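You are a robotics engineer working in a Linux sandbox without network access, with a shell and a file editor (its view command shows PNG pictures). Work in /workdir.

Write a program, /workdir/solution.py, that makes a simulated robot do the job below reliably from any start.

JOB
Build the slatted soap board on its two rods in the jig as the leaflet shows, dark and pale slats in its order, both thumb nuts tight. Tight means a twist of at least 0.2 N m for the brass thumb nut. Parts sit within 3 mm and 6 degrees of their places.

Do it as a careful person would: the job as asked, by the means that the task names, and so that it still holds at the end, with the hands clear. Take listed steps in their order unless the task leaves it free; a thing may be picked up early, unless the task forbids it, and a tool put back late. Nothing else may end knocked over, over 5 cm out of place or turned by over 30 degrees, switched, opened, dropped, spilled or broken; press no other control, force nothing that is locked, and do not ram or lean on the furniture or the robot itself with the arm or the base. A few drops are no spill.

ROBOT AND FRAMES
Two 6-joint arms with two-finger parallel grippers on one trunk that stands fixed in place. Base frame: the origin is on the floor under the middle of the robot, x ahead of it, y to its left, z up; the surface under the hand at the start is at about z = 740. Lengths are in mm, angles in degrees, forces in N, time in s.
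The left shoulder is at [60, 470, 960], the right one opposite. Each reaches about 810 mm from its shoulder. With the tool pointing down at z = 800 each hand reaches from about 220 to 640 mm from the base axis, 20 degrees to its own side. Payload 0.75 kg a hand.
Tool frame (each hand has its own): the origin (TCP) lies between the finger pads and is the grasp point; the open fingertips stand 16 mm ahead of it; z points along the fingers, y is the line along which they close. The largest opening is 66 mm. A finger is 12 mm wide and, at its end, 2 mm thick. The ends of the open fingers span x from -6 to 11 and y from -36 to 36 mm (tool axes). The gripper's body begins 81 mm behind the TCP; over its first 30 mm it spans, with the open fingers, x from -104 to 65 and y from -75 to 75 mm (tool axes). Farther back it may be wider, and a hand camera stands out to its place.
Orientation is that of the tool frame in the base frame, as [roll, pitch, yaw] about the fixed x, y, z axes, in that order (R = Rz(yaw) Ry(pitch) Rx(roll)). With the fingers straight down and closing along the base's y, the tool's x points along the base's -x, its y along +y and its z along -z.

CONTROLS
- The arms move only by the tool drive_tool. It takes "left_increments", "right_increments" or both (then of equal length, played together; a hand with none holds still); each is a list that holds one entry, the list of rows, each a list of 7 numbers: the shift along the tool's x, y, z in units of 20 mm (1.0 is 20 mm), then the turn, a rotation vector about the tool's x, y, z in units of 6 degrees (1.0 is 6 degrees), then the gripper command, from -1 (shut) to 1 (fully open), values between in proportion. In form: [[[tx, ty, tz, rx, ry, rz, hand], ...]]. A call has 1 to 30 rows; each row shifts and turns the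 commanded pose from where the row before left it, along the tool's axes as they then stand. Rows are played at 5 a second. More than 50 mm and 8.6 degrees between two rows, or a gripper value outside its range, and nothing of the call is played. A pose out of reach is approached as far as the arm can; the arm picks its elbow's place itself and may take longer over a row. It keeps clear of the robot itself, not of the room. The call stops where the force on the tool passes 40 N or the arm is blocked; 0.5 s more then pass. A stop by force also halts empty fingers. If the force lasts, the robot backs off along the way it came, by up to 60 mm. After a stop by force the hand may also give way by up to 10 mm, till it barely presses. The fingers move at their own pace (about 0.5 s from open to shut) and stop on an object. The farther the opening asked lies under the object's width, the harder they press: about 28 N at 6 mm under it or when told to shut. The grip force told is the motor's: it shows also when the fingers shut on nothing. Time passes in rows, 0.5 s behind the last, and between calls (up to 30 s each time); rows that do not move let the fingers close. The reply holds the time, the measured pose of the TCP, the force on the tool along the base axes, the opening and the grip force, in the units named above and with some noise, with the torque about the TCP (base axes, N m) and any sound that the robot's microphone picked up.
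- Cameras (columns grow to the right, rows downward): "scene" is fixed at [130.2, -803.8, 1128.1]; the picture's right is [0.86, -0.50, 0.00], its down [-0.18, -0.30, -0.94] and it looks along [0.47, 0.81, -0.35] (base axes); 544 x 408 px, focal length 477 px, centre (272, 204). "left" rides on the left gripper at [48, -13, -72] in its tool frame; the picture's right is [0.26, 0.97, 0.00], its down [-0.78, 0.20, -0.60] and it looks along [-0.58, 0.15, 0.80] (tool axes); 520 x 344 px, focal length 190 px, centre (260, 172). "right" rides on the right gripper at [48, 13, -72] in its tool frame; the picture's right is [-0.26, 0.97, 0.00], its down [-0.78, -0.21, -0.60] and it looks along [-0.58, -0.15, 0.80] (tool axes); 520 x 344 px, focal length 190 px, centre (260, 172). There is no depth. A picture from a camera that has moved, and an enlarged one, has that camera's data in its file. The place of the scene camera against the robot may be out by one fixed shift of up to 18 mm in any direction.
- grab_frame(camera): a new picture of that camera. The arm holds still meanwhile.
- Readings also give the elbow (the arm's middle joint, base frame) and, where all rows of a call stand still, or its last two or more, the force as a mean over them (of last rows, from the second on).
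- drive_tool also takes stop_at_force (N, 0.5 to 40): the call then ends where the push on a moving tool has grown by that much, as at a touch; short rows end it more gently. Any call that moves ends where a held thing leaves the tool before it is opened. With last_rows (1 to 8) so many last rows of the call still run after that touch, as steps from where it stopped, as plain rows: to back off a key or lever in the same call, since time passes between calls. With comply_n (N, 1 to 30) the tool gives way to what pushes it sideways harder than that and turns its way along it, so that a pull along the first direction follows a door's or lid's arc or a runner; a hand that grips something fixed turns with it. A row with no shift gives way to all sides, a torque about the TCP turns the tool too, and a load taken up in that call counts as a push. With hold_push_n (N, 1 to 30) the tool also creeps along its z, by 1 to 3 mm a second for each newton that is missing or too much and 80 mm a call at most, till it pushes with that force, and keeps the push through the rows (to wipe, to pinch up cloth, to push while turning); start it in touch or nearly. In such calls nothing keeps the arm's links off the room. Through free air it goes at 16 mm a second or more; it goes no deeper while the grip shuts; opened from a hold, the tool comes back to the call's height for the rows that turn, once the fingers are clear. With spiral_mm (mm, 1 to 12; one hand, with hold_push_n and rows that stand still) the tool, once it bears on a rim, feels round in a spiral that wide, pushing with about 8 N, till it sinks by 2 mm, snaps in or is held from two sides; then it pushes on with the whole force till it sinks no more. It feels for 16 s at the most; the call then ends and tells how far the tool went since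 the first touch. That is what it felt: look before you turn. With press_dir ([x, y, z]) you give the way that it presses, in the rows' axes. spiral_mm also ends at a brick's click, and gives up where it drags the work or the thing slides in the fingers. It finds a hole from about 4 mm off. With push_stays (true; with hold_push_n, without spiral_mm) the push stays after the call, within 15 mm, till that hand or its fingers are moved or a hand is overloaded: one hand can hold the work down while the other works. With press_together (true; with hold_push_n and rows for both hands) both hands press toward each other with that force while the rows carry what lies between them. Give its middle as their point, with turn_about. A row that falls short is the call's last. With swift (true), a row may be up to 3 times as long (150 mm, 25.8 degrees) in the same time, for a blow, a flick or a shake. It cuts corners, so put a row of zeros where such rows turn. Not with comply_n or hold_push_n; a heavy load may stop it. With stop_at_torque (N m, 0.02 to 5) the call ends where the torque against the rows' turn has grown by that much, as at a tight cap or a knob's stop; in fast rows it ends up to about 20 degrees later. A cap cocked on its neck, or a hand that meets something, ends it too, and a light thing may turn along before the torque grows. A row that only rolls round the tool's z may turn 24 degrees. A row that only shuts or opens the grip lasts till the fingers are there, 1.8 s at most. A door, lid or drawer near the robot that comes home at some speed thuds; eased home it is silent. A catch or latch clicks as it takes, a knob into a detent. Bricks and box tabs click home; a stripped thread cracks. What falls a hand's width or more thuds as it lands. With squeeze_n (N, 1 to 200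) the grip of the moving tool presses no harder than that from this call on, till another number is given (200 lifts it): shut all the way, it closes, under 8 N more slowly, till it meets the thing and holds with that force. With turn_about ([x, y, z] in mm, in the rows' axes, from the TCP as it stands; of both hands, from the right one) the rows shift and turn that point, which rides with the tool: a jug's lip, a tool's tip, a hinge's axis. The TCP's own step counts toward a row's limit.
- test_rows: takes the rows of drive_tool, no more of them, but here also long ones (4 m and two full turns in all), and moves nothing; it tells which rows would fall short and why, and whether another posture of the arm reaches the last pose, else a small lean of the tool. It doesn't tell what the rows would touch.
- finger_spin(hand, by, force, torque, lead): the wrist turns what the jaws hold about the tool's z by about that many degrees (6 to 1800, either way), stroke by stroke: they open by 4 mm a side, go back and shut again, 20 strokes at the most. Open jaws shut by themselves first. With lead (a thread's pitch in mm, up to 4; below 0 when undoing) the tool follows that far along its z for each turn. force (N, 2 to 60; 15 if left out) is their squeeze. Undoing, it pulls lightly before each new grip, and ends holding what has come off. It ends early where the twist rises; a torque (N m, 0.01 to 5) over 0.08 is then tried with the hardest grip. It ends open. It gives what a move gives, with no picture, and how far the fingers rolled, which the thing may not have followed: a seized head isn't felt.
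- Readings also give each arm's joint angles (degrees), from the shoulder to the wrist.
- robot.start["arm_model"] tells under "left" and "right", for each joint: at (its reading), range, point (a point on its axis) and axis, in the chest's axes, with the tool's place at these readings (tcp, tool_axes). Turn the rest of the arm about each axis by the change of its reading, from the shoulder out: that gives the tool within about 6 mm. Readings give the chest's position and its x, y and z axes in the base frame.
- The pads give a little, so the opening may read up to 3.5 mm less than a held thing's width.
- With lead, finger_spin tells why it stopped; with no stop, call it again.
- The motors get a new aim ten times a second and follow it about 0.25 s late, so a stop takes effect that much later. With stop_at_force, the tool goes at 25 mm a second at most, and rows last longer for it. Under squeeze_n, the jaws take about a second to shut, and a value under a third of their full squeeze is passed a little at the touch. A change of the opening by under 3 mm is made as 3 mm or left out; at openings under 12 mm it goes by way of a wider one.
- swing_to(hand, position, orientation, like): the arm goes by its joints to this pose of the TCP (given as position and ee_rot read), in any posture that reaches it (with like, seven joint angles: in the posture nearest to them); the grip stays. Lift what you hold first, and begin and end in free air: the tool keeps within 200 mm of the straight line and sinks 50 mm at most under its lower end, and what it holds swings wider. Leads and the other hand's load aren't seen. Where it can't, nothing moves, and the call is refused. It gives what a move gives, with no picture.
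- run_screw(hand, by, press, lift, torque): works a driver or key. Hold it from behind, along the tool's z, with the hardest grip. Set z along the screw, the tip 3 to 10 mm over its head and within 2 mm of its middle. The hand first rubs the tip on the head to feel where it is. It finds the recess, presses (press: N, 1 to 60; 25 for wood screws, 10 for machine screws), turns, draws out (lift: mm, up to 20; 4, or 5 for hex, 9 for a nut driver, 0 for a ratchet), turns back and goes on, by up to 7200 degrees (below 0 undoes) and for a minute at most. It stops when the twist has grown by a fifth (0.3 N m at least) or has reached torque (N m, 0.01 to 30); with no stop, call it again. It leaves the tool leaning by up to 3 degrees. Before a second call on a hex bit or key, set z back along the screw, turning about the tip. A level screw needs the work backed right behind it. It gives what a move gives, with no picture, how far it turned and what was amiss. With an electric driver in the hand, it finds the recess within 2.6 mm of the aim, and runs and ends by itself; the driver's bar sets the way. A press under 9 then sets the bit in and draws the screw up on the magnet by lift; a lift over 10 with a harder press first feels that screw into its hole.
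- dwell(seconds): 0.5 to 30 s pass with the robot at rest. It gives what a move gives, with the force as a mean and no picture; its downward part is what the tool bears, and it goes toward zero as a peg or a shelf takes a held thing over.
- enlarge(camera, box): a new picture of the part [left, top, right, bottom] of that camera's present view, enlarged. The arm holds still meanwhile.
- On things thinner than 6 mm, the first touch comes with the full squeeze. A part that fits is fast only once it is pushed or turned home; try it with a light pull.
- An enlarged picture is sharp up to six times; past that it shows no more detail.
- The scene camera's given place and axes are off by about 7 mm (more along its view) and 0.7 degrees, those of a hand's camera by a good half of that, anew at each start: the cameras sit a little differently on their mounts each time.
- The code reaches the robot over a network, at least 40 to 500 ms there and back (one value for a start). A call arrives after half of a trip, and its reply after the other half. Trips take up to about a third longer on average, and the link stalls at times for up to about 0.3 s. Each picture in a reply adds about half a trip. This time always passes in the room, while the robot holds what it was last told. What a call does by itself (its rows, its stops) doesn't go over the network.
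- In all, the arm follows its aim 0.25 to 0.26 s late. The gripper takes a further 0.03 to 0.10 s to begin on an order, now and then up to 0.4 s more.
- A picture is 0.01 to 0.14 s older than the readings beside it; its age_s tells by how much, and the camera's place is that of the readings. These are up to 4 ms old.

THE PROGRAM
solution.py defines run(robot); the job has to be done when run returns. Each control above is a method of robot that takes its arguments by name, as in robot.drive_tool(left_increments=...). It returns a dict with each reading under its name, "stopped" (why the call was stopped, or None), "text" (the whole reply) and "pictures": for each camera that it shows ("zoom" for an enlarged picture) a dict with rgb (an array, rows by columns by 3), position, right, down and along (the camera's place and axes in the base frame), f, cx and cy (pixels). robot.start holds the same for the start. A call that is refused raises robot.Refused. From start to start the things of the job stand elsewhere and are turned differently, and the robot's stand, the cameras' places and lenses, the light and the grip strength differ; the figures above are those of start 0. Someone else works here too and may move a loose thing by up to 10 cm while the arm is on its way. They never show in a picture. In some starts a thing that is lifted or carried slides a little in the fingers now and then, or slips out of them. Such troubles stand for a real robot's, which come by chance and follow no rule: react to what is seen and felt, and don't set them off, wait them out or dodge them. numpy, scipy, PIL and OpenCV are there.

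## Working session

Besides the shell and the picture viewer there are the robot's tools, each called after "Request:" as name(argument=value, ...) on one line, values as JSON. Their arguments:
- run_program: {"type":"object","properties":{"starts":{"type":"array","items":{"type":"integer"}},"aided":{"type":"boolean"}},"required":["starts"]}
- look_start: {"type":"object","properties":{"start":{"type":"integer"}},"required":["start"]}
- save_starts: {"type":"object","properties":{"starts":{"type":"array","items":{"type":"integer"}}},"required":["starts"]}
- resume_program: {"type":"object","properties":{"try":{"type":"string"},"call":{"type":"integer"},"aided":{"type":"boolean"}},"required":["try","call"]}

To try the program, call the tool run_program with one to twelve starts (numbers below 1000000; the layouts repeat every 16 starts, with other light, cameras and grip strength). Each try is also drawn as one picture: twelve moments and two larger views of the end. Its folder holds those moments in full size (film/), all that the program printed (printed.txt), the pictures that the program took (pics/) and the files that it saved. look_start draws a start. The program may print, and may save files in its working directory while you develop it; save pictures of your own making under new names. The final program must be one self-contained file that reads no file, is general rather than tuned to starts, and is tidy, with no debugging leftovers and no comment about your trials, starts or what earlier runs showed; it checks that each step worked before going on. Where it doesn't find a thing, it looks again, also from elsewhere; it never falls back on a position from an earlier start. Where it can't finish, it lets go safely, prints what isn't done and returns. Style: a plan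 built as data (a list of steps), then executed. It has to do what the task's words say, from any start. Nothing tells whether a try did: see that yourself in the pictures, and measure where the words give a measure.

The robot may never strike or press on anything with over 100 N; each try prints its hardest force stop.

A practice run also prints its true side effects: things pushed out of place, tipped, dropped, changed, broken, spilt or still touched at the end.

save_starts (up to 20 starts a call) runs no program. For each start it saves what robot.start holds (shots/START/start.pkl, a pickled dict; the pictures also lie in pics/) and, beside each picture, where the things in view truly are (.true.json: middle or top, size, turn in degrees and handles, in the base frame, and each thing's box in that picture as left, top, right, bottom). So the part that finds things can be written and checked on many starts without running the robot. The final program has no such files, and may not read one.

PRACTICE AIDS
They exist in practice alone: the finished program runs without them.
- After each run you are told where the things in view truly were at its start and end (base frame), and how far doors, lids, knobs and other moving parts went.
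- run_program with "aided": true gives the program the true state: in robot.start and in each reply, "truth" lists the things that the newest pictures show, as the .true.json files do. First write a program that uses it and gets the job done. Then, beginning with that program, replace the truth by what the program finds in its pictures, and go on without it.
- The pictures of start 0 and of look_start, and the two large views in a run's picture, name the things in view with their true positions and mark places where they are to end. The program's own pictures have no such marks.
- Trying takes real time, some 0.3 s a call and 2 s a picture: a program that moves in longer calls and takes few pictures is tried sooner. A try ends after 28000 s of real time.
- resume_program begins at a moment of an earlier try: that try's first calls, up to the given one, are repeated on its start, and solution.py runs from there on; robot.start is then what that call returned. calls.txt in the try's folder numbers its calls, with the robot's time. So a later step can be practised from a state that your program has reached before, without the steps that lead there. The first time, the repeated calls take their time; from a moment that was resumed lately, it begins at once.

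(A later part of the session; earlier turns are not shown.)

```bash
cd /workdir; wc -l src/*.py dev/*.py; cat src/10_base.py src/20_vision.py
```

```text
   214 src/10_base.py
   237 src/20_vision.py
   178 src/30_calibration.py
   304 src/40_parts.py
   253 src/50_arm.py
   220 src/60_cell.py
   156 src/70_plans.py
   171 src/80_skills.py
  1733 dev/S.py
    19 dev/band.py
    33 dev/base0.py
    19 dev/cmdlog.py
    23 dev/col.py
    23 dev/dry.py
    52 dev/e1.py
    19 dev/e2.py
    34 dev/e3.py
    11 dev/ed.py
    88 dev/ef.py
    59 dev/ef2.py
    30 dev/fake.py
    33 dev/feas.py
    66 dev/fing.py
    12 dev/g.py
    47 dev/kf.py
    29 dev/kin0.py
    62 dev/lib0.py
    68 dev/logrobot.py
     6 dev/mk.py
    30 dev/ov.py
    26 dev/pics.py
    20 dev/q1.py
     8 dev/t1.py
    12 dev/t2.py
    11 dev/t3.py
    12 dev/t4.py
    10 dev/t5.py
    17 dev/t6.py
    21 dev/tcal.py
    22 dev/tdet.py
    21 dev/top.py
    22 dev/u.py
  4431 total
"""Builds the slatted soap board on the two rods of its jig.

Lengths are in mm and angles in degrees.  Poses are 4 x 4 matrices in the jig's frame: its origin
lies on the floor under the middle of the jig, x points away from the robot and y along the jig.
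The arms are calibrated while they work, from the edges of the mat and the jig in every picture.
"""
from dataclasses import dataclass
from itertools import chain, product

import cv2
import numpy as np
from scipy.spatial.transform import Rotation

# ---------------------------------------------------------------------------------------------
# Sizes of the workplace and the parts

TABLE_Z, MAT_Z, TABLE_FRONT = 740.0, 748.0, -230.0
MAT_LOW, MAT_HIGH = np.array([-190.0, -360.0]), np.array([130.0, 420.0])
RAIL = (28.0, 110.0)                    # half width and half length over both rails
STOP = (20.0, 130.3, 142.3)             # end stops: half width, inner and outer face
JIG_TOP = MAT_Z + 14.0
ROD_Y = {"right": -95.0, "left": 95.0}
ROD_RADIUS, ROD_TOP = 3.0, 915.0
SLAT = np.array([130.0, 12.0, 9.0])     # half sizes
HOLE_AT, HOLE_RADIUS = 95.0, 3.85
ROUND = {"spacer": (10.0, 5.0), "nut": (13.0, 7.5)}      # radius and half height
NUT_FACE = 12.55                        # radius of a nut's flat top
HANDLE_HALF_WIDTH, HANDLE_THICK = 9.0, 3.0
HANDLE_LINE = np.array([[-107, 3], [-57, 3], [-38, 31], [38, 31], [57, 3], [107, 3.0]])
HALF_WIDTH = {"spacer": 10.0, "nut": 13.0, "slat": 12.0, "handle": 9.0}
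UNDERSIDE = {"spacer": -5.0, "nut": -7.5, "slat": -9.0, "handle": 0.0}
HEIGHT = {"spacer": 10.0, "nut": 15.0, "slat": 18.0, "handle": 3.0}      # at the holes
LEAFLET_FRONT = 158.0                   # it leans back from no nearer than this
STAND_FRONT, STAND_TOP = 180.0, 835.0   # the robot's own stand, base frame
X, Y, Z = np.eye(3)
OTHER = {"left": "right", "right": "left"}


class Trouble(Exception):
    """A step went wrong and may be tried again."""


# ---------------------------------------------------------------------------------------------
# Geometry


def turn(vector):
    """Rotation matrix of a rotation vector."""
    return cv2.Rodrigues(np.radians(np.asarray(vector, float)))[0]


def turn_of(matrix):
    """Rotation vector of a rotation matrix."""
    return Rotation.from_matrix(matrix).as_rotvec(degrees=True)


def spin(axis, angle):
    """Rotation matrices about the axis 0, 1 or 2, for one angle or an array of them."""
    angle = np.radians(angle)
    i, j = (axis + 1) % 3, (axis + 2) % 3
    out = np.zeros(np.shape(angle) + (3, 3))
    out[..., axis, axis] = 1
    out[..., i, i] = out[..., j, j] = np.cos(angle)
    out[..., j, i], out[..., i, j] = np.sin(angle), -np.sin(angle)
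    return out


def pose(position=(0, 0, 0), rotation=np.eye(3)):
    position = np.asarray(position, float)
    out = np.zeros(np.broadcast_shapes(position.shape[:-1], rotation.shape[:-2]) + (4, 4))
    out[..., :3, :3], out[..., :3, 3], out[..., 3, 3] = rotation, position, 1
    return out


def inverse(frame):
    return np.linalg.inv(frame)


def carry(frame, points):
    """Points given in a frame (or in each of many frames), in the frame's parent."""
    points = np.asarray(points, float)
    if points.ndim == 1:
        return frame[..., :3, :3] @ points + frame[..., :3, 3]
    return points @ np.swapaxes(frame[..., :3, :3], -1, -2) + frame[..., None, :3, 3]


def shifted(frame, offset):
    out = frame.copy()
    out[..., :3, 3] += offset
    return out


def nudged(frame, step):
    """The frame shifted by step[:3] and turned about its own origin by step[3:]."""
    return pose(frame[:3, 3] + step[:3], turn(step[3:]) @ frame[:3, :3])


def unit(vector):
    return vector / np.maximum(np.linalg.norm(vector, axis=-1, keepdims=True), 1e-9)


def angle_between(a, b):
    return np.degrees(np.arccos(np.clip(np.sum(unit(a) * unit(b), axis=-1), -1, 1)))


def combinations(*values):
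    """All combinations of the values, one array for each list of them."""
    return np.array(list(product(*values)), float).T


def leaning(heading, tilt):
    """Tool axes: fingers down, tilted towards the heading; a positive tilt has the camera on top."""
    return spin(2, heading) @ spin(1, 180.0 - np.asarray(tilt, float)) @ spin(2, 180.0)


# ---------------------------------------------------------------------------------------------
# Kinematics, in the base frame

UPPER_ARM, ELBOW_OFFSET, FOREARM, WRIST = 305.85, 11.227, 300.0, 200.0
SHOULDER = {"left": np.array([60.0, 470.0, 960.3]), "right": np.array([60.0, -470.0, 960.3])}
JOINT_SIGN = {"left": np.array([-1, 1, 1, -1, 1, -1]), "right": np.ones(6)}
JOINT_LOW = np.array([-120.0, -60.0, 20.0, -168.0, -98.0, -168.0])
JOINT_HIGH = np.array([120.0, 66.0, 165.0, 168.0, 98.0, 168.0])


def linkage(hand, q):
    """A point on each joint's axis, the axes and the tool's pose, for one posture or many."""
    q = np.asarray(q, float)
    base = spin(2, q[..., 0])
    upper = base @ spin(1, q[..., 1] + ELBOW_OFFSET)
    fore = base @ spin(1, q[..., 1] + q[..., 2])
    rolled = fore @ spin(2, q[..., 3])
    tool = rolled @ spin(1, q[..., 4]) @ spin(2, q[..., 5])
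    elbow = SHOULDER[hand] + UPPER_ARM * upper[..., 2]
    wrist = elbow + FOREARM * fore[..., 2]
    shoulder = np.broadcast_to(SHOULDER[hand], elbow.shape)
    points = np.stack([shoulder, shoulder, elbow, wrist, wrist, wrist], -2)
    axes = np.stack([base[..., 2], base[..., 1], base[..., 1], fore[..., 2], rolled[..., 1],
                     tool[..., 2]], -2)
    return points, axes, pose(wrist + WRIST * tool[..., 2], tool)


def forward(hand, q):
    return linkage(hand, q)[2]


def backward(hand, tool, near, alike=False):
    """Joint angles for tool poses; NaN where a pose is out of reach.

    The wrist is bent the way that is nearer to the given posture or, with alike, as in it.
    """
    wrist = tool[..., :3, 3] - WRIST * tool[..., :3, 2] - SHOULDER[hand]
    cosine = (np.sum(wrist ** 2, -1) - UPPER_ARM ** 2 - FOREARM ** 2) / (2 * UPPER_ARM * FOREARM)
    bend = np.arccos(np.where(np.abs(cosine) < 1, cosine, np.nan))
    lift = (np.arctan2(np.hypot(wrist[..., 0], wrist[..., 1]), wrist[..., 2])
            - np.arctan2(FOREARM * np.sin(bend), UPPER_ARM + FOREARM * np.cos(bend)))
    heading = np.degrees(np.arctan2(wrist[..., 1], wrist[..., 0]))
    lift, bend = np.degrees(lift) - ELBOW_OFFSET, np.degrees(bend) + ELBOW_OFFSET
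    rest = np.swapaxes(spin(2, heading) @ spin(1, lift + bend), -1, -2) @ tool[..., :3, :3]
    one, other = (np.stack([
        heading, lift, bend, np.degrees(np.arctan2(way * rest[..., 1, 2], way * rest[..., 0, 2])),
        way * np.degrees(np.arccos(np.clip(rest[..., 2, 2], -1, 1))),
        np.degrees(np.arctan2(way * rest[..., 2, 1], -way * rest[..., 2, 0]))], -1) for way in (1, -1))
    far = [np.abs(q - near)[..., 3:].max(-1) + 12 * np.maximum(np.abs(q[..., [3, 5]]).max(-1) - 155, 0)
           for q in (one, other)]
    return np.where(near[..., 4:5] > 0 if alike else (far[0] <= far[1])[..., None], one, other)


def joint_rooms(q):
    """Degrees left to each joint's limit, and to a wrist that is too straight to steer."""
    room = np.minimum(q - JOINT_LOW, JOINT_HIGH - q)
    room[..., 4] = np.minimum(room[..., 4], np.abs(q[..., 4]) - 12)
    return np.nan_to_num(room, nan=-99.0)


def jacobian(hand, q, point):
    """Shift of a point on the hand and turn of the hand for one degree of each joint."""
    points, axes, _ = linkage(hand, q)
    return np.vstack([np.radians(np.cross(axes, point - points)).T, axes.T])


def gravity_torque(hand, q):
    """Rough torque of the arm's own weight on each joint, N m."""
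    points, axes, tool = linkage(hand, q)
    shoulder, elbow, wrist = (points[..., i, :] for i in (1, 2, 3))
    links = ((0.80, 0.32 * shoulder + 0.68 * elbow, 2), (0.75, 0.4 * elbow + 0.6 * wrist, 3),
             (0.75, carry(tool, [-10, 0, -100]), 6))
    torque = 0.0
    for mass, centre, joints in links:
        moment = np.cross(centre[..., None, :] - points, -9.81e-3 * mass * Z)
        torque = torque + np.sum(moment * axes, -1) * (np.arange(6) < joints)
    return torque


def read_tool(hand, reply):
    rotation = Rotation.from_euler("xyz", reply[hand + "_ee_rot"], degrees=True).as_matrix()
    return pose(reply[hand + "_position"], rotation)


def refine_joints(hand, q, tool, angle_noise, joint_noise):
    """Joint angles that agree with the rounded reading q and with a read pose of the tool."""
    for _ in range(2):
        model = forward(hand, q)
        weight = np.r_[[1 / 0.07] * 3, [1 / angle_noise] * 3]
        error = np.r_[tool[:3, 3] - model[:3, 3], turn_of(tool[:3, :3] @ model[:3, :3].T)]
        matrix = np.vstack([jacobian(hand, q, model[:3, 3]) * weight[:, None],
                            np.eye(6) / joint_noise])
        q = q + np.linalg.lstsq(matrix, np.r_[error * weight, np.zeros(6)], rcond=None)[0]
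    return q


def read_joints(hand, reply):
    q = np.array(reply[hand + "_joint angles"], float)[[0, 1, 3, 4, 5, 6]] * JOINT_SIGN[hand]
    return refine_joints(hand, q, read_tool(hand, reply), 0.04, 0.1)


# ---------------------------------------------------------------------------------------------
# Pictures and edges

(ANY, TEAL, NOT_TEAL, WOOD, NOT_WOOD, LIGHT, BLACK, NOT_BLACK, BARE, DULL, GREY, WARM,
 DARKER, BRIGHTER) = range(14)
MAT_COLOUR = np.array([123.0, 156.0, 156.0])


def chroma(rgb):
    """Red and blue against green, on a log scale, and the brightness."""
    rgb = rgb + 6.0
    return np.log(rgb[..., 0] / rgb[..., 1]), np.log(rgb[..., 2] / rgb[..., 1]), rgb.mean(-1)


def colour_classes(rgb):
    """For each colour, whether it belongs to each of the classes above (last axis)."""
    red, blue, level = chroma(rgb)
    teal = (red < -0.125) & (level > 30)
    wood = (red - blue > 0.31) & (red > -0.06)
    plain = ~teal & ~wood
    black = plain & (level < 100)
    return np.stack([level > 0, teal, ~teal, wood, ~wood, plain & (level > 95), black, ~black,
                     plain & (level > 55), plain & (level < 135), plain,
                     wood | ((level > 190) & (red - blue > 0.05)), level > 0, level > 0], -1)


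def white_balance(data):
    """Gains that give the mat its usual colour in a camera's pictures."""
    rgb = cv2.blur(np.asarray(data["rgb"], np.float32), (5, 5))
    red, blue, level = chroma(rgb)
    teal = (red < -0.11) & (np.abs(blue) < 0.12) & (level > 70)
    return MAT_COLOUR / np.percentile(rgb[teal], 60, axis=0) if teal.sum() > 500 else np.ones(3)


class Picture:
    """One picture; `camera` is the best known pose of its camera in the jig's frame."""

    def __init__(self, data, hand=None, gains=1.0):
        self.hand = hand
        self.rgb = cv2.GaussianBlur(np.asarray(data["rgb"] * gains, np.float32), (0, 0), 0.6)
        self.f, self.centre = float(data["f"]), np.array([data["cx"], data["cy"]], float)
        u, _, v = np.linalg.svd(np.column_stack([data["right"], data["down"], data["along"]]))
        self.told = pose(data["position"], u @ v)
        self.camera = self.told
        self.hidden = np.zeros(self.rgb.shape[:2], np.uint8)
        self.size = np.array(self.rgb.shape[1::-1])

    def local(self, points):
        return (np.asarray(points, float) - self.camera[:3, 3]) @ self.camera[:3, :3]

    def project(self, points):
        local = self.local(points)
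        return self.centre + self.f * local[..., :2] / np.maximum(local[..., 2:], 1.0)

    def on_level(self, pixels, height):
        """Where the rays of the pixels meet a level plane."""
        flat = (np.asarray(pixels, float) - self.centre) / self.f
        rays = np.concatenate([flat, np.ones_like(flat[..., :1])], -1) @ self.camera[:3, :3].T
        reach = (height - self.camera[2, 3]) / np.minimum(rays[..., 2:], -1e-3)
        return self.camera[:3, 3] + rays * reach

    def sample(self, pixels, image=None):
        grid = np.clip(pixels - 0.5, -5, 5000).astype(np.float32)
        image = self.rgb if image is None else image
        return cv2.remap(image, grid[..., 0], grid[..., 1], cv2.INTER_LINEAR,
                         borderMode=cv2.BORDER_REPLICATE)

    def shows(self, pixels, border=3):
        """Whether pixels lie in the picture and not behind the hand or its load."""
        inside = np.all((pixels > border) & (pixels < self.size - border), -1)
        index = np.clip(pixels, 0, self.size - 1).astype(int)
        return inside & (self.hidden[index[..., 1], index[..., 0]] == 0)

    def visible(self, edges):
        return edges[self.shows(self.project(edges[:, :3]))]

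    def outline(self, points, margin=0):
        """Mask of the convex outline of the points."""
        mask = np.zeros_like(self.hidden)
        points = points[self.local(points)[:, 2] > 3]
        if len(points) > 2:
            hull = cv2.convexHull(np.clip(self.project(points) - 0.5, -2e4, 2e4)
                                  .round().astype(np.int32))
            cv2.fillConvexPoly(mask, hull, 1)
            if margin:
                cv2.polylines(mask, [hull], True, 1, 2 * int(margin) + 1)
        return mask


def edge_line(a, b, outward, inner, outer, step=5.0):
    """Samples of a straight edge.  A row holds point, tangent, outward way and two classes."""
    a, b = np.asarray(a, float), np.asarray(b, float)
    count = max(2, int(np.linalg.norm(b - a) / step))
    rows = np.empty((count, 11))
    rows[:, :3] = a + (b - a) * ((np.arange(count) + 0.5) / count)[:, None]
    rows[:, 3:6], rows[:, 6:9], rows[:, 9:] = unit(b - a), outward, (inner, outer)
    return rows


def edge_ring(centre, radius, inner, outer, count=40):
    """Samples of a circle about the z axis."""
    angle = np.arange(count) * 2 * np.pi / count
    radial = np.column_stack([np.cos(angle), np.sin(angle), 0 * angle])
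    return np.column_stack([centre + radius * radial, np.cross(Z, radial), radial,
                            np.tile((inner, outer), (count, 1))])


def edges_in(frame, edges):
    out = edges.copy()
    out[:, :3] = carry(frame, edges[:, :3])
    out[:, 3:6], out[:, 6:9] = edges[:, 3:6] @ frame[:3, :3].T, edges[:, 6:9] @ frame[:3, :3].T
    return out


def box_outline(low, high, eye, inner, outer, sides=range(4), inset=2.0, step=5.0, near=True):
    """The level edges of an upright box that bound it as seen from the eye."""
    rows = []
    for side in sides:
        axis, other, top = side // 2, 1 - side // 2, side % 2
        outward = np.eye(3)[axis] * (1 if top else -1)
        a, b = np.zeros(3), np.zeros(3)
        a[axis] = b[axis] = (high if top else low)[axis]
        a[other], b[other] = low[other] + inset, high[other] - inset
        facing = (eye - a) @ outward > 0
        a[2] = b[2] = low[2] if facing and near else high[2]
        if not facing:
            rows.append(edge_line(a, b, outward, inner, outer, step))
        elif near:
            rows.append(edge_line(a, b, outward, inner, outer, step))
        else:
            rows.append(edge_line(a, b, outward, inner, ANY, step))
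    return np.vstack(rows)


def edge_normals(picture, edges):
    """Where the edge samples should show, with their tangents and outward normals there."""
    points = edges[:, :3]
    pixels = picture.project(points)
    tangent = unit(picture.project(points + 0.1 * edges[:, 3:6]) - pixels)
    normal = tangent[:, ::-1] * [-1, 1]
    outward = picture.project(points + 0.1 * edges[:, 6:9]) - pixels
    return pixels, tangent, normal * np.sign(np.sum(outward * normal, 1))[:, None]


def edge_offsets(picture, edges, reach):
    """Pixels from each sample to the step in colour across it; NaN where there is none."""
    pixels, tangent, normal = edge_normals(picture, edges)
    each, reach = np.arange(len(edges)), reach[:, None]
    steps = np.arange(-int(2 * reach.max()) - 6, int(2 * reach.max()) + 7) / 2
    lines = pixels[:, None] + normal[:, None] * steps[:, None]
    colours = sum(picture.sample(lines + side * tangent[:, None]) for side in (-1, 0, 1)) / 3
    slope = np.pad(np.linalg.norm(colours[:, 2:] - colours[:, :-2], axis=-1), ((0, 0), (1, 1)))
    classes = colour_classes(colours)
    inner, outer = (classes[each, :, edges[:, k].astype(int)] for k in (9, 10))
    sense = 1.0 * (edges[:, 10:] == BRIGHTER) - (edges[:, 10:] == DARKER)
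    rise = np.mean(colours[:, 10:] - colours[:, :-10], -1)
    peak = np.zeros(slope.shape, bool)
    peak[:, 5:-5] = (inner[:, :-10] & outer[:, 10:] & (sense * rise >= 0) & (slope[:, 5:-5] > 7)
                     & (slope[:, 5:-5] >= slope[:, 4:-6]) & (slope[:, 5:-5] >= slope[:, 6:-4]))
    score = (peak & (np.abs(steps) <= reach)) * np.sqrt(slope) * np.exp(-(steps / reach) ** 2)
    best = np.clip(score.argmax(1), 1, len(steps) - 2)
    before, at, after = (slope[each, best + k] for k in (-1, 0, 1))
    offset = steps[best] + 0.25 * (before - after) / np.minimum(before - 2 * at + after, -1e-6)
    return np.where(score.max(1) > 0, offset, np.nan)


def edge_slopes(picture, edges, pivot):
    """Pixels that each sample moves along its normal for a shift and a turn about the pivot."""
    normal, local = edge_normals(picture, edges)[2], picture.local(edges[:, :3])
    depth = np.maximum(local[:, 2:], 1.0)
    slope = np.hstack([normal / depth, -np.sum(normal * local[:, :2], 1)[:, None] / depth ** 2])
    slope = picture.f * slope @ picture.camera[:3, :3].T
    return np.hstack([slope, np.radians(np.cross(edges[:, :3] - pivot, slope))])


@dataclass
class Sight:
    """Edges of one rigid thing in one picture, and how the unknowns of a fit move them."""
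    picture: Picture
    edges: np.ndarray
    pivot: np.ndarray
    motion: np.ndarray              # shift and turn about the pivot for each unknown
    worth: float = 40.0             # the samples count as so many independent ones at most
    mistakable: float = np.inf      # mm to the next edge that looks alike


def fit_edges(prior, cover, observe, guess=None, rounds=7):
    """Unknowns that bring the edges given by observe(unknowns) onto those in the pictures.

    Returns the unknowns, their covariance and, for each sight, how many samples fit of how many.
    """
    state, doubt = (prior.copy(), cover) if guess is None else (guess, cover / 4)
    known = np.linalg.inv(cover)
    for _ in range(rounds):
        rows, counts = [np.zeros((0, len(prior) + 3))], []
        for sight in observe(state):
            picture, edges = sight.picture, sight.edges
            edges = edges[picture.local(edges[:, :3])[:, 2] > 15]
            slopes = edge_slopes(picture, edges, sight.pivot) @ sight.motion
            spread = np.sqrt(np.sum(slopes @ doubt * slopes, 1))
            sure = spread * picture.local(edges[:, :3])[:, 2] / picture.f < sight.mistakable / 3
            total, edges, slopes, spread = len(edges), edges[sure], slopes[sure], spread[sure]
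            if not len(edges):
                counts.append((0, total))
                continue
            grain = np.sqrt(max(picture.f / 200, 1))
            offsets = edge_offsets(picture, edges, np.minimum(2.5 * spread + 2 * grain, 45))
            found = np.column_stack([slopes, offsets, 0.6 * (spread + grain), np.full(
                len(edges), min(1, sight.worth / len(edges)) / grain ** 2)])
            rows.append(found[np.isfinite(offsets)])
            counts.append((int(np.sum(np.abs(offsets) < 1.2 * grain)), total))
        rows = np.vstack(rows)
        slopes, offsets, scale, share = rows[:, :-3], *rows[:, -3:].T
        step, information = np.zeros(len(prior)), known
        for widening in (3, 2, 1.5, 1, 1):
            weight = share / 0.3 / (1 + ((offsets - slopes @ step) / scale / widening) ** 2) ** 2
            information = known + slopes.T @ (slopes * (weight / np.maximum(scale, 1) ** 2)[:, None])
            step = np.linalg.solve(information, known @ (prior - state)
                                   + slopes.T @ (weight / np.maximum(scale, 1) ** 2 * offsets))
        state = state + step
        doubt = 0.3 * doubt + 0.7 * np.linalg.inv(information)
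    return state, np.linalg.inv(information), np.array(counts)


def best_fit(prior, cover, observe, good=0.8, tries=6):
    """Like fit_edges, but from several starting points if too few of the samples fit."""
    fits, chance = [], np.random.default_rng(1)
    for k in range(tries):
        guess = prior + np.linalg.cholesky(cover) @ chance.normal(size=len(prior)) if k else None
        state, left, counts = fit_edges(prior, cover, observe, guess)
        strain = (state - prior) @ np.linalg.solve(cover, state - prior)
        fits.append((counts[:, 0].sum() - strain, state, left, counts))
        if counts[:, 0].sum() >= good * counts[:, 1].sum():
            break
    return max(fits, key=lambda fit: fit[0])[1:]
```

```bash
cd /workdir; cat src/30_calibration.py src/40_parts.py
```

```text
# ---------------------------------------------------------------------------------------------
# Calibration

# Sections of one finger in the tool's frame: z, lowest and highest x, inner and outer face.
FINGER = np.array([[16.0, -1.06, 8.43, 0.0, 2.8], [-20.0, -14.1, 16.1, 3.6, 17.5],
                   [-44.0, -28.0, 29.0, 0.0, 22.0], [-78.0, -21.0, 21.0, -3.0, 22.0]])


def finger_corners(opening, side, sections):
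    return np.array([[x, side * (opening / 2 + y), z] for z, *span in FINGER[sections]
                     for y in span[2:] for x in span[:2]])


def finger_edges(eye, opening, side):
    """Outline of a fingertip as seen from the eye, in the tool's frame."""
    corners = finger_corners(opening, side, [0, 1])
    view = unit(corners.mean(0) - eye)
    flat = (corners - eye) / ((corners - eye) @ view)[:, None]
    flat = flat @ np.column_stack([unit(np.cross(view, X)), unit(np.cross(view, Y))])
    hull = cv2.convexHull((1000 * flat).astype(np.float32), returnPoints=False).ravel()
    rows = []
    for a, b in zip(hull, np.roll(hull, -1)):
        if min(a, b) < 4 and (max(a, b) > 3 or a % 2 != b % 2):
            outward = np.cross(corners[b] - corners[a], corners[a] - eye)
            outward = unit(outward * np.sign(outward @ (corners[a] - corners.mean(0))))
            rows.append(edge_line(corners[a], corners[b], outward, BLACK, NOT_BLACK,
                                  0.9 if max(a, b) < 4 else 1.6)[1:-1])
    return np.vstack(rows)


def mat_edges(eye):
    return box_outline(np.r_[MAT_LOW, TABLE_Z], np.r_[MAT_HIGH, MAT_Z], eye, TEAL, BARE,
                       inset=16.0)


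def jig_edges(eye):
    rails, stops = np.array([*RAIL, 0]), np.array([STOP[0], STOP[2], 0])
    return np.vstack([
        box_outline(MAT_Z * Z - rails, JIG_TOP * Z + rails, eye, LIGHT, TEAL, (0, 1), 3, 4, False),
        box_outline(MAT_Z * Z - stops, JIG_TOP * Z + stops, eye, LIGHT, TEAL, (2, 3), 3, 2, False)])


def locate_mat(pictures):
    """Rough place of the jig in the base frame: where the mat best covers what is teal."""
    cell, low = 5.0, np.array([-100.0, -1000.0])
    grid = np.stack(np.meshgrid(np.arange(260), np.arange(400), indexing="ij"), -1) * cell + low
    votes = np.zeros(grid.shape[:2], np.float32)
    for picture in pictures:
        points = np.dstack([grid, np.full(votes.shape, MAT_Z)])
        pixels = picture.project(points)
        classes = colour_classes(picture.sample(pixels))
        seen = picture.shows(pixels) & (picture.local(points)[..., 2] > 50)
        votes += seen * (classes[..., TEAL] - 0.5 * classes[..., LIGHT])
    size = ((MAT_HIGH - MAT_LOW) / cell).astype(int)
    score = cv2.boxFilter(votes, -1, (int(size[1]), int(size[0])), borderType=cv2.BORDER_CONSTANT)
    return grid[np.unravel_index(score.argmax(), score.shape)] - (MAT_LOW + MAT_HIGH) / 2


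class Calibration:
    """Kalman filter for the jig's place and for what the arms' readings do not show.

    The state holds the jig's x, y, z and heading and then, for each arm, six values each for the
    joints' offsets, their give under weight, their wander with posture and the camera's mount.
    """

    OFFSET, GIVE, WANDER, MOUNT = range(4)
    SPREAD = np.array([[0.9, 1.3, 1.3, 2.5, 2.5, 2.5], [0.001, 0.1, 0.2, 0.5, 0.5, 0.001],
                       [0.08, 0.12, 0.12, 0.25, 0.25, 0.25], [4.0, 4.0, 4.0, 0.35, 0.35, 0.35]])
    WANDER_SPAN = 60.0

    def __init__(self, start):
        self.gains = {name: white_balance(data) for name, data in start["pictures"].items()}
        pictures = {name: Picture(data, gains=self.gains[name])
                    for name, data in start["pictures"].items()}
        self.posture = {hand: read_joints(hand, start) for hand in SHOULDER}
        self.lens = {hand: inverse(forward(hand, q)) @ pictures[hand].told
                     for hand, q in self.posture.items()}
        self.state = np.r_[locate_mat(pictures.values()), np.zeros(50)]
        self.cover = np.diag(np.r_[15.0, 15.0, 0.5, 0.3, np.tile(self.SPREAD.ravel(), 2)] ** 2)

    @staticmethod
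    def span(hand, kind):
        return np.arange(6) + 4 + 6 * kind + (24 if hand == "right" else 0)

    def jig(self):
        return pose(self.state[:3], spin(2, self.state[3]))

    def kept(self, hand, q):
        """Share of the last seen wander that still holds at a posture."""
        away = np.linalg.norm(q - self.posture[hand], axis=-1, keepdims=True)
        return np.exp(-np.nan_to_num(away) / self.WANDER_SPAN)

    def bias(self, hand, q):
        offset, give, wander = (self.state[self.span(hand, kind)] for kind in range(3))
        return offset + give * gravity_torque(hand, q) + wander * self.kept(hand, q)

    def tool(self, hand, q):
        """True pose of the tool at read joint angles."""
        return inverse(self.jig()) @ forward(hand, q + self.bias(hand, q))

    def joints(self, hand, tool, near, alike):
        """Read joint angles at which the tool truly has a pose."""
        q = backward(hand, self.jig() @ tool, near, alike)
        return q - self.bias(hand, q - self.bias(hand, q))

    def mount(self, hand):
        return nudged(self.lens[hand], self.state[self.span(hand, self.MOUNT)])

    def jacobian(self, hand, q, point):
        """Shift of a point that rides on the hand, and its turn, for one degree of each joint."""
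        matrix = jacobian(hand, q + self.bias(hand, q), carry(self.jig(), point))
        return np.kron(np.eye(2), self.jig()[:3, :3].T) @ matrix

    def camera_motion(self, hand, q):
        """How the state moves the camera: against the jig, and against its own fingers."""
        tool = self.tool(hand, q)
        eye = carry(tool, self.mount(hand)[:3, 3])
        own = np.zeros((6, len(self.state)))
        own[:, self.span(hand, self.MOUNT)] = np.kron(np.eye(2), tool[:3, :3])
        whole, joints = own.copy(), self.jacobian(hand, q, eye)
        whole[:, self.span(hand, self.OFFSET)] = whole[:, self.span(hand, self.WANDER)] = joints
        whole[:, self.span(hand, self.GIVE)] = joints * gravity_torque(hand, q)
        whole[:3, :3] = -self.jig()[:3, :3].T
        whole[:, 3] = -np.r_[np.radians(np.cross(Z, eye)), Z]
        return whole, own

    def wander(self, hand, q):
        """Lets the wander fade and grow uncertain for the way from the last picture."""
        kept, span = 0.98 * self.kept(hand, q)[0], self.span(hand, self.WANDER)
        self.state[span] *= kept
        self.cover[span] *= kept
        self.cover[:, span] *= kept
        self.cover[span, span] += (1 - kept ** 2) * self.SPREAD[self.WANDER] ** 2
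        self.posture[hand] = q

    def absorb(self, picture, q, opening, landmarks, cover_up):
        """Learns from a hand camera's picture and sets the picture's camera.

        landmarks(eye) gives edges of the workplace, each with the distance to a like one;
        cover_up(picture) gives the mask of things that stand before them.
        """
        hand = picture.hand
        q = refine_joints(hand, q, picture.told @ inverse(self.lens[hand]), 0.01, 0.3)
        self.wander(hand, q)

        def observe(state):
            self.state = state
            picture.tool = self.tool(hand, q)
            picture.camera = picture.tool @ self.mount(hand)
            eye, (whole, own) = picture.camera[:3, 3], self.camera_motion(hand, q)
            picture.hidden[:] = 0
            tips = picture.visible(edges_in(picture.tool, np.vstack(
                [finger_edges(self.mount(hand)[:3, 3], opening, side) for side in (-1, 1)])))
            for side in (-1, 1):
                for k in range(len(FINGER) - 1):
                    corners = carry(picture.tool, finger_corners(opening, side, [k, k + 1]))
                    picture.hidden |= picture.outline(corners, 2 + 5 * k)
            fingers = picture.hidden.copy()
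            picture.hidden |= cover_up(picture)
            sights = [Sight(picture, picture.visible(edges), eye, -whole, mistakable=apart)
                      for edges, apart in landmarks(eye)]
            picture.hidden = fingers
            return sights + [Sight(picture, tips, eye, -own, worth=15 * (opening > 30))]

        state, self.cover, counts = best_fit(self.state, self.cover, observe)
        observe(state)
        picture.q, picture.counts = q, counts

    def pin(self, picture, seen, true):
        """Learns from the last picture showing a known point where another should show."""
        cross, eye = edge_ring(true, 0.0, ANY, ANY, 4)[:2], picture.camera[:3, 3]
        slopes = edge_slopes(picture, cross, eye) @ -self.camera_motion(picture.hand, picture.q)[0]
        miss = edge_normals(picture, cross)[2] @ (picture.project(seen) - picture.project(true))
        gain = self.cover @ slopes.T @ np.linalg.inv(slopes @ self.cover @ slopes.T + 0.3 * np.eye(2))
        self.state, self.cover = self.state + gain @ miss, self.cover - gain @ slopes @ self.cover
        picture.camera = self.tool(picture.hand, picture.q) @ self.mount(picture.hand)


# ---------------------------------------------------------------------------------------------
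# The parts and how they are found


def cylinder_edges(radius, low, high, eye, inner, outer, count=36, step=2.0):
    """Outline of a cylinder about the z axis, as seen from the eye."""
    rows, distance = [], np.hypot(eye[0], eye[1])
    for height, cap_shows in ((high, eye[2] > high), (low, eye[2] < low)):
        ring = edge_ring(height * Z, radius, inner, outer, count)
        rows.append(ring[(ring[:, 6:9] @ eye > radius) != cap_shows])
    if distance > 1.5 * radius:
        for side in (-1, 1):
            out = spin(2, side * np.degrees(np.arccos(radius / distance))) @ unit(eye * [1, 1, 0])
            rows.append(edge_line(radius * out + low * Z, radius * out + high * Z, out, inner,
                                  outer, step))
    return np.vstack(rows)


def hole_edges(centre, radius, around, within=ANY, count=16):
    ring = edge_ring(centre, radius, around, within, count)
    ring[:, 6:9] *= -1
    return ring


def spacer_edges(eye, close):
    """Outline of a spacer and, in a close view, the rim of its face and both ends of its bore."""
    radius, half = ROUND["spacer"]
    if not close:
        return cylinder_edges(radius, -half, half, eye, DULL, ANY)
    face = half * np.sign(eye[2]) * Z
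    rim, bore = edge_ring(face, radius, GREY, ANY, 36), hole_edges(-0.86 * face, 3.75, ANY, BRIGHTER)
    rays = (eye - bore[:, :3]) / (eye[2] - bore[:, 2:3])
    through = np.linalg.norm((bore[:, :3] + 1.72 * face[2] * rays)[:, :2], axis=1) < 3.2
    rows = [cylinder_edges(radius, -half, half, eye, GREY, ANY), rim[rim[:, 6:9] @ eye > radius]]
    if abs(unit(eye)[2]) > 0.4:
        rows += [hole_edges(face, 4.55, GREY, DARKER, 24), bore[through]]
    return np.vstack(rows)


def box_corners(half):
    return np.array([[x, y, z] for x in (-1, 1) for y in (-1, 1) for z in (-1, 1)]) * half


@dataclass(eq=False)
class Part:
    """A part.  Its z runs through its holes, its x along a slat or the handle."""
    kind: str                       # "spacer", "nut", "slat" or "handle"
    frame: np.ndarray
    shade: str = ""                 # of a slat: "dark" or "pale"
    failures: int = 0

    @property
    def centre(self):
        return self.frame[:3, 3]

    @property
    def width(self):
        return 2 * HALF_WIDTH[self.kind]

    def own_holes(self):
        """The lower ends of the holes, in the part's own frame."""
        places = [0.0] if self.kind in ROUND else [-HOLE_AT, HOLE_AT]
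        return np.array([[x, 0.0, UNDERSIDE[self.kind]] for x in places])

    def holes(self):
        return carry(self.frame, self.own_holes())

    def own_edges(self, eye, focal=0.0):
        """Edges seen from the eye, in the part's own frame."""
        close = focal > 2 * np.linalg.norm(eye)
        if self.kind == "spacer":
            return spacer_edges(eye, close)
        if self.kind == "nut":
            radius, half = ROUND["nut"]
            if close and abs(unit(eye)[2]) > 0.4:
                return edge_ring(half * np.sign(eye[2]) * Z, NUT_FACE, NOT_TEAL, ANY, 60)
            return cylinder_edges(radius - 0.4, 1 - half, half, eye, WOOD, NOT_WOOD)
        if self.kind == "slat":
            rows = [box_outline(-SLAT, SLAT, eye, WARM, ANY, (2, 3), 3, 4, False),
                    box_outline(-SLAT, SLAT, eye, WARM, ANY, (0, 1), 2, 1.5, False)]
            return np.vstack(rows + [hole_edges([side * HOLE_AT, 0, SLAT[2]], HOLE_RADIUS, WARM, DARKER,
                                                32 if close else 12) for side in (-1, 1)])
        rows = []
        for side in (-1, 1):
            y, foot = side * HANDLE_HALF_WIDTH, HANDLE_LINE[-1]
            sink = HANDLE_THICK * (side * eye[1] > HANDLE_HALF_WIDTH)
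            for a, b in zip(HANDLE_LINE, HANDLE_LINE[1:]):
                rows.append(edge_line([a[0], y, a[1] - sink], [b[0], y, b[1] - sink], side * Y,
                                      NOT_TEAL, ANY, 3.0))
            sink = HANDLE_THICK * (side * eye[0] > foot[0])
            rows.append(edge_line(*([side * foot[0], y, foot[1] - sink] for y in (-7, 7)),
                                  side * X, NOT_TEAL, ANY, 1.2))
            rows.append(hole_edges([side * HOLE_AT, 0, HANDLE_THICK], HOLE_RADIUS, NOT_TEAL))
        return np.vstack(rows)

    def own_boxes(self):
        """Boxes that fill the part, each a frame and half sizes, in the part's own frame."""
        if self.kind == "slat":
            return [(pose(), SLAT)]
        if self.kind in ROUND:
            return [(pose(), np.array(ROUND[self.kind])[[0, 0, 1]])]
        boxes = []
        for a, b in zip(HANDLE_LINE, HANDLE_LINE[1:]):
            (x, z), (run, rise) = (a + b) / 2, b - a
            boxes.append((pose([x, 0, z], spin(1, -np.degrees(np.arctan2(rise, run))))
                          @ pose(-HANDLE_THICK / 2 * Z),
                          np.array([np.hypot(run, rise) / 2, HANDLE_HALF_WIDTH, HANDLE_THICK / 2])))
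        return boxes

    def boxes(self):
        return [(self.frame @ frame, half) for frame, half in self.own_boxes()]

    def outline(self, picture, margin=0):
        if self.kind in ROUND:
            radius, half = ROUND[self.kind]
            rims = [edge_ring(z * Z, radius, ANY, ANY, 16)[:, :3] for z in (-half, half)]
            return picture.outline(carry(self.frame, np.vstack(rims)), margin)
        return boxes_outline(picture, self.boxes(), margin)


def boxes_outline(picture, boxes, margin=0):
    mask = np.zeros_like(picture.hidden)
    for frame, half in boxes:
        mask |= picture.outline(carry(frame, box_corners(half)), margin)
    return mask


def fit_part(part, pictures, cover, tries=3):
    """The part's best pose near its given one, and the share of its edges that then fit.

    cover is the covariance of its shift along, and its turn about, its own axes.
    """
    def observe(step):
        frame = part.frame @ nudged(pose(), step)
        return [Sight(picture, picture.visible(edges_in(frame, part.own_edges(carry(
            inverse(frame), picture.camera[:3, 3]), picture.f))), frame[:3, 3],
            np.kron(np.eye(2), part.frame[:3, :3]), worth=60) for picture in pictures]

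    step, _, counts = best_fit(np.zeros(6), cover, observe, tries=tries)
    fitting, total = counts.sum(0)
    return part.frame @ nudged(pose(), step), fitting / max(total, 20)


def find_tip(picture, near):
    """Where a picture shows the bright flat end of a rod, about a point; None if it does not."""
    span = np.arange(-40, 41) * 0.15
    centres, score = near + np.dstack(np.meshgrid(span, span, [0.0], indexing="ij")), 0.0
    for out in edge_ring(0 * Z, 1.0, ANY, ANY, 16)[:, :3]:
        inner, outer = (picture.sample(picture.project(centres + radius * out)).mean(-1)
                        for radius in (1.5, 2.3))
        score = score + np.tanh((inner - outer) / 30) / 16
    score *= picture.shows(picture.project(centres))
    best = centres[np.unravel_index(score.argmax(), score.shape)]
    weight = np.maximum(score - 0.8 * score.max(), 0) * (np.linalg.norm(centres - best, axis=-1) < 1)
    return np.tensordot(weight / weight.sum(), centres, 2) if score.max() > 0.45 else None


def mat_border(point):
    """How far a point lies outside the mat (below 0 inside), and the way out from there."""
    middle, corner = (MAT_LOW + MAT_HIGH) / 2, 12.0
    beyond = np.abs(point[:2] - middle) - (MAT_HIGH - MAT_LOW) / 2 + corner
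    out = np.maximum(beyond, 0) if beyond.max() > 0 else 1.0 * (beyond == beyond.max())
    return (np.linalg.norm(np.maximum(beyond, 0)) + min(beyond.max(), 0) - corner,
            np.r_[unit(out * np.sign(point[:2] - middle)), 0])


def resting_poses(part, doubt):
    """Ways in which a part can rest about where it is: pairs of a pose and its spread."""
    outside, out = mat_border(part.centre)
    if part.kind in ROUND:
        radius, half = ROUND[part.kind]
        ways = [(MAT_Z, 0, 1.0)] if outside < 5 else []
        if outside > -4:
            ways += [(TABLE_Z, 0, 1.0), (TABLE_Z, 33, 9.0), (TABLE_Z, 90, 6.0)]
        poses = []
        for level, lean, play in ways:
            height = level + radius * np.sin(np.radians(lean)) + half * np.cos(np.radians(lean))
            axes = spin(2, np.degrees(np.arctan2(out[1], out[0]))) @ spin(1, lean)
            poses.append((pose([*part.centre[:2], height], axes), [doubt] * 3 + [play, play, 0.1]))
        return poses
    along = unit(part.frame[:3, 0] * [1, 1, 0])
    axes = np.column_stack([along, np.cross(Z, along), Z])
    lift = SLAT[2] if part.kind == "slat" else 0.0
    poses = [(pose([*part.centre[:2], MAT_Z + lift], axes), [doubt, doubt, 0.7, 0.5, 0.2, doubt / 2])]
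    if part.kind == "slat" and outside > -6:
        poses = (poses if outside < 6 else []) + [
            (pose([*part.centre[:2], TABLE_Z + lift], axes), [doubt, doubt, 0.7, 0.5, 0.2, doubt / 2]),
            (pose([*part.centre[:2], MAT_Z + lift - 3], axes), [doubt, doubt, 2.5, 12, 1.5, doubt / 2])]
    return poses


def settle_part(part, pictures, doubt):
    """Fits a lying part to the pictures in each way that it can rest; returns the share that fits."""
    fits = []
    for k, (frame, spread) in enumerate(resting_poses(part, doubt)):
        cover = np.diag(np.square(spread))
        if part.kind in ROUND:
            cover[:3, :3] = frame[:3, :3].T @ np.diag([doubt, doubt, 0.7]) ** 2 @ frame[:3, :3]
        frame, share = fit_part(Part(part.kind, frame), pictures, cover)
        fits.append((share - 0.02 * k, frame))
    share, part.frame = max(fits, key=lambda fit: fit[0])
    return share


class Floor:
    """Maps of the mat and its surroundings, as the pictures show them on a level plane."""

    CELL, BORDER, LEVEL = 2.0, 130.0, MAT_Z + 10.0

    def __init__(self, pictures):
        axes = [np.arange(low - self.BORDER, high + self.BORDER, self.CELL)
                for low, high in zip(MAT_LOW, MAT_HIGH)]
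        self.grid = np.stack(np.meshgrid(*axes, indexing="ij"), -1)
        points = np.dstack([self.grid, np.full(self.grid.shape[:2], self.LEVEL)])
        self.views = []
        for picture in pictures:
            pixels, steep = picture.project(points), unit(picture.camera[:3, 3] - points)[..., 2]
            seen = picture.shows(pixels) & (picture.local(points)[..., 2] > 30) & (steep > 0.5)
            self.views.append((picture, pixels, colour_classes(picture.sample(pixels)),
                               (seen * steep ** 4).astype(np.float32)))

    def explain(self, boxes):
        """Leaves what shows these boxes out of all later maps."""
        for picture, pixels, _, weight in self.views:
            weight *= picture.sample(pixels, boxes_outline(picture, boxes, 1)) == 0

    def share(self, colour, margin):
        """How far each place up to a margin outside the mat shows a class of colours."""
        total = sum(classes[..., colour] * weight for _, _, classes, weight in self.views)
        inside = np.all((self.grid > MAT_LOW - margin) & (self.grid < MAT_HIGH + margin), -1)
        return total * inside / (sum(view[3] for view in self.views) + np.float32(0.01))

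    def best_strip(self, share, length, width):
        """Score and pose of the strip that best covers a colour and has none of it beside it."""
        small = cv2.resize(share, None, fx=0.5, fy=0.5, interpolation=cv2.INTER_AREA)
        size, best = int(np.hypot(*small.shape)), (0.0, None)
        cells, middle = np.array([length, width]) / (2 * self.CELL), np.array(small.shape) / 2 - 0.5
        for heading in np.arange(0, 180, 2.5):
            axes = spin(2, heading)
            place = np.column_stack([axes[:2, :2], middle - axes[:2, :2] @ [size / 2, size / 2]])
            turned = cv2.warpAffine(small, place[::-1], (size, size),
                                    flags=cv2.INTER_LINEAR | cv2.WARP_INVERSE_MAP)
            inner, wider = (cv2.blur(turned, tuple(int(n) | 1 for n in cells + more))
                            for more in ((0, -1), (6, 7)))
            _, score, _, peak = cv2.minMaxLoc(1.5 * inner - wider)
            if score > best[0]:
                index = 2 * (place @ [*peak, 1]) + 0.5
                best = (score, pose([*(self.grid[0, 0] + self.CELL * index), MAT_Z], axes))
        return best

    def discs(self, share, radius):
        """Places where a disc covers a colour and has none of it around it, best first."""
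        away = self.CELL * np.hypot(*np.mgrid[-11:12, -11:12])
        inner, ring = away < radius - 1.5, (away > radius + 5) & (away < radius + 10)
        score = cv2.filter2D(share, -1, (inner / inner.sum() - ring / ring.sum()).astype(np.float32))
        peaks = (score > 0.4) & (score >= cv2.dilate(score, np.ones((9, 9))))
        return self.grid[peaks][np.argsort(-score[peaks])]


def best_views(part, pictures, count=2):
    """The pictures that show most of a part, and from nearest."""
    def merit(picture):
        points = carry(part.frame, part.own_edges(300 * Z)[:, :3])
        return (np.mean(picture.shows(picture.project(points))) ** 2 * picture.f
                / np.linalg.norm(part.centre - picture.camera[:3, 3]) ** 2)

    return sorted(pictures, key=merit, reverse=True)[:count]


def slat_shade(part, pictures):
    """Dark or pale, by the colour of the slat's top."""
    points = carry(part.frame, [[x, 0, SLAT[2]] for x in range(-85, 86, 5)])
    colours = np.vstack([picture.sample(picture.project(points)[None])[0][
        picture.shows(picture.project(points))] for picture in pictures])
    return "dark" if np.median(chroma(colours)[0]) > 0.22 else "pale"


def find_parts(pictures, fixed):
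    """All loose parts that the pictures show; fixed holds the boxes of the jig and its stack."""
    floor, parts = Floor(pictures), []
    floor.explain(fixed)

    def confirm(part, doubt):
        views = best_views(part, pictures)
        if (settle_part(part, views, doubt) > 0.45
                and all(np.linalg.norm(part.centre - other.centre) > 14 for other in parts)):
            part.shade = slat_shade(part, views) if part.kind == "slat" else ""
            parts.append(part)
        floor.explain(part.boxes())

    for kind, colour, margin, size, most in (("slat", WOOD, 100, 2 * SLAT[:2], 7),
                                             ("handle", NOT_TEAL, -6, (214, 18), 2)):
        for _ in range(most):
            score, frame = floor.best_strip(floor.share(colour, margin), *size)
            if score < 0.4:
                break
            confirm(Part(kind, frame), 5.0)
    for kind, colour in (("nut", WOOD), ("spacer", DULL)):
        radius, half = ROUND[kind]
        for place in floor.discs(floor.share(colour, 38), radius):
            confirm(Part(kind, pose([*place, MAT_Z + half])), 2.5)
    return parts
```

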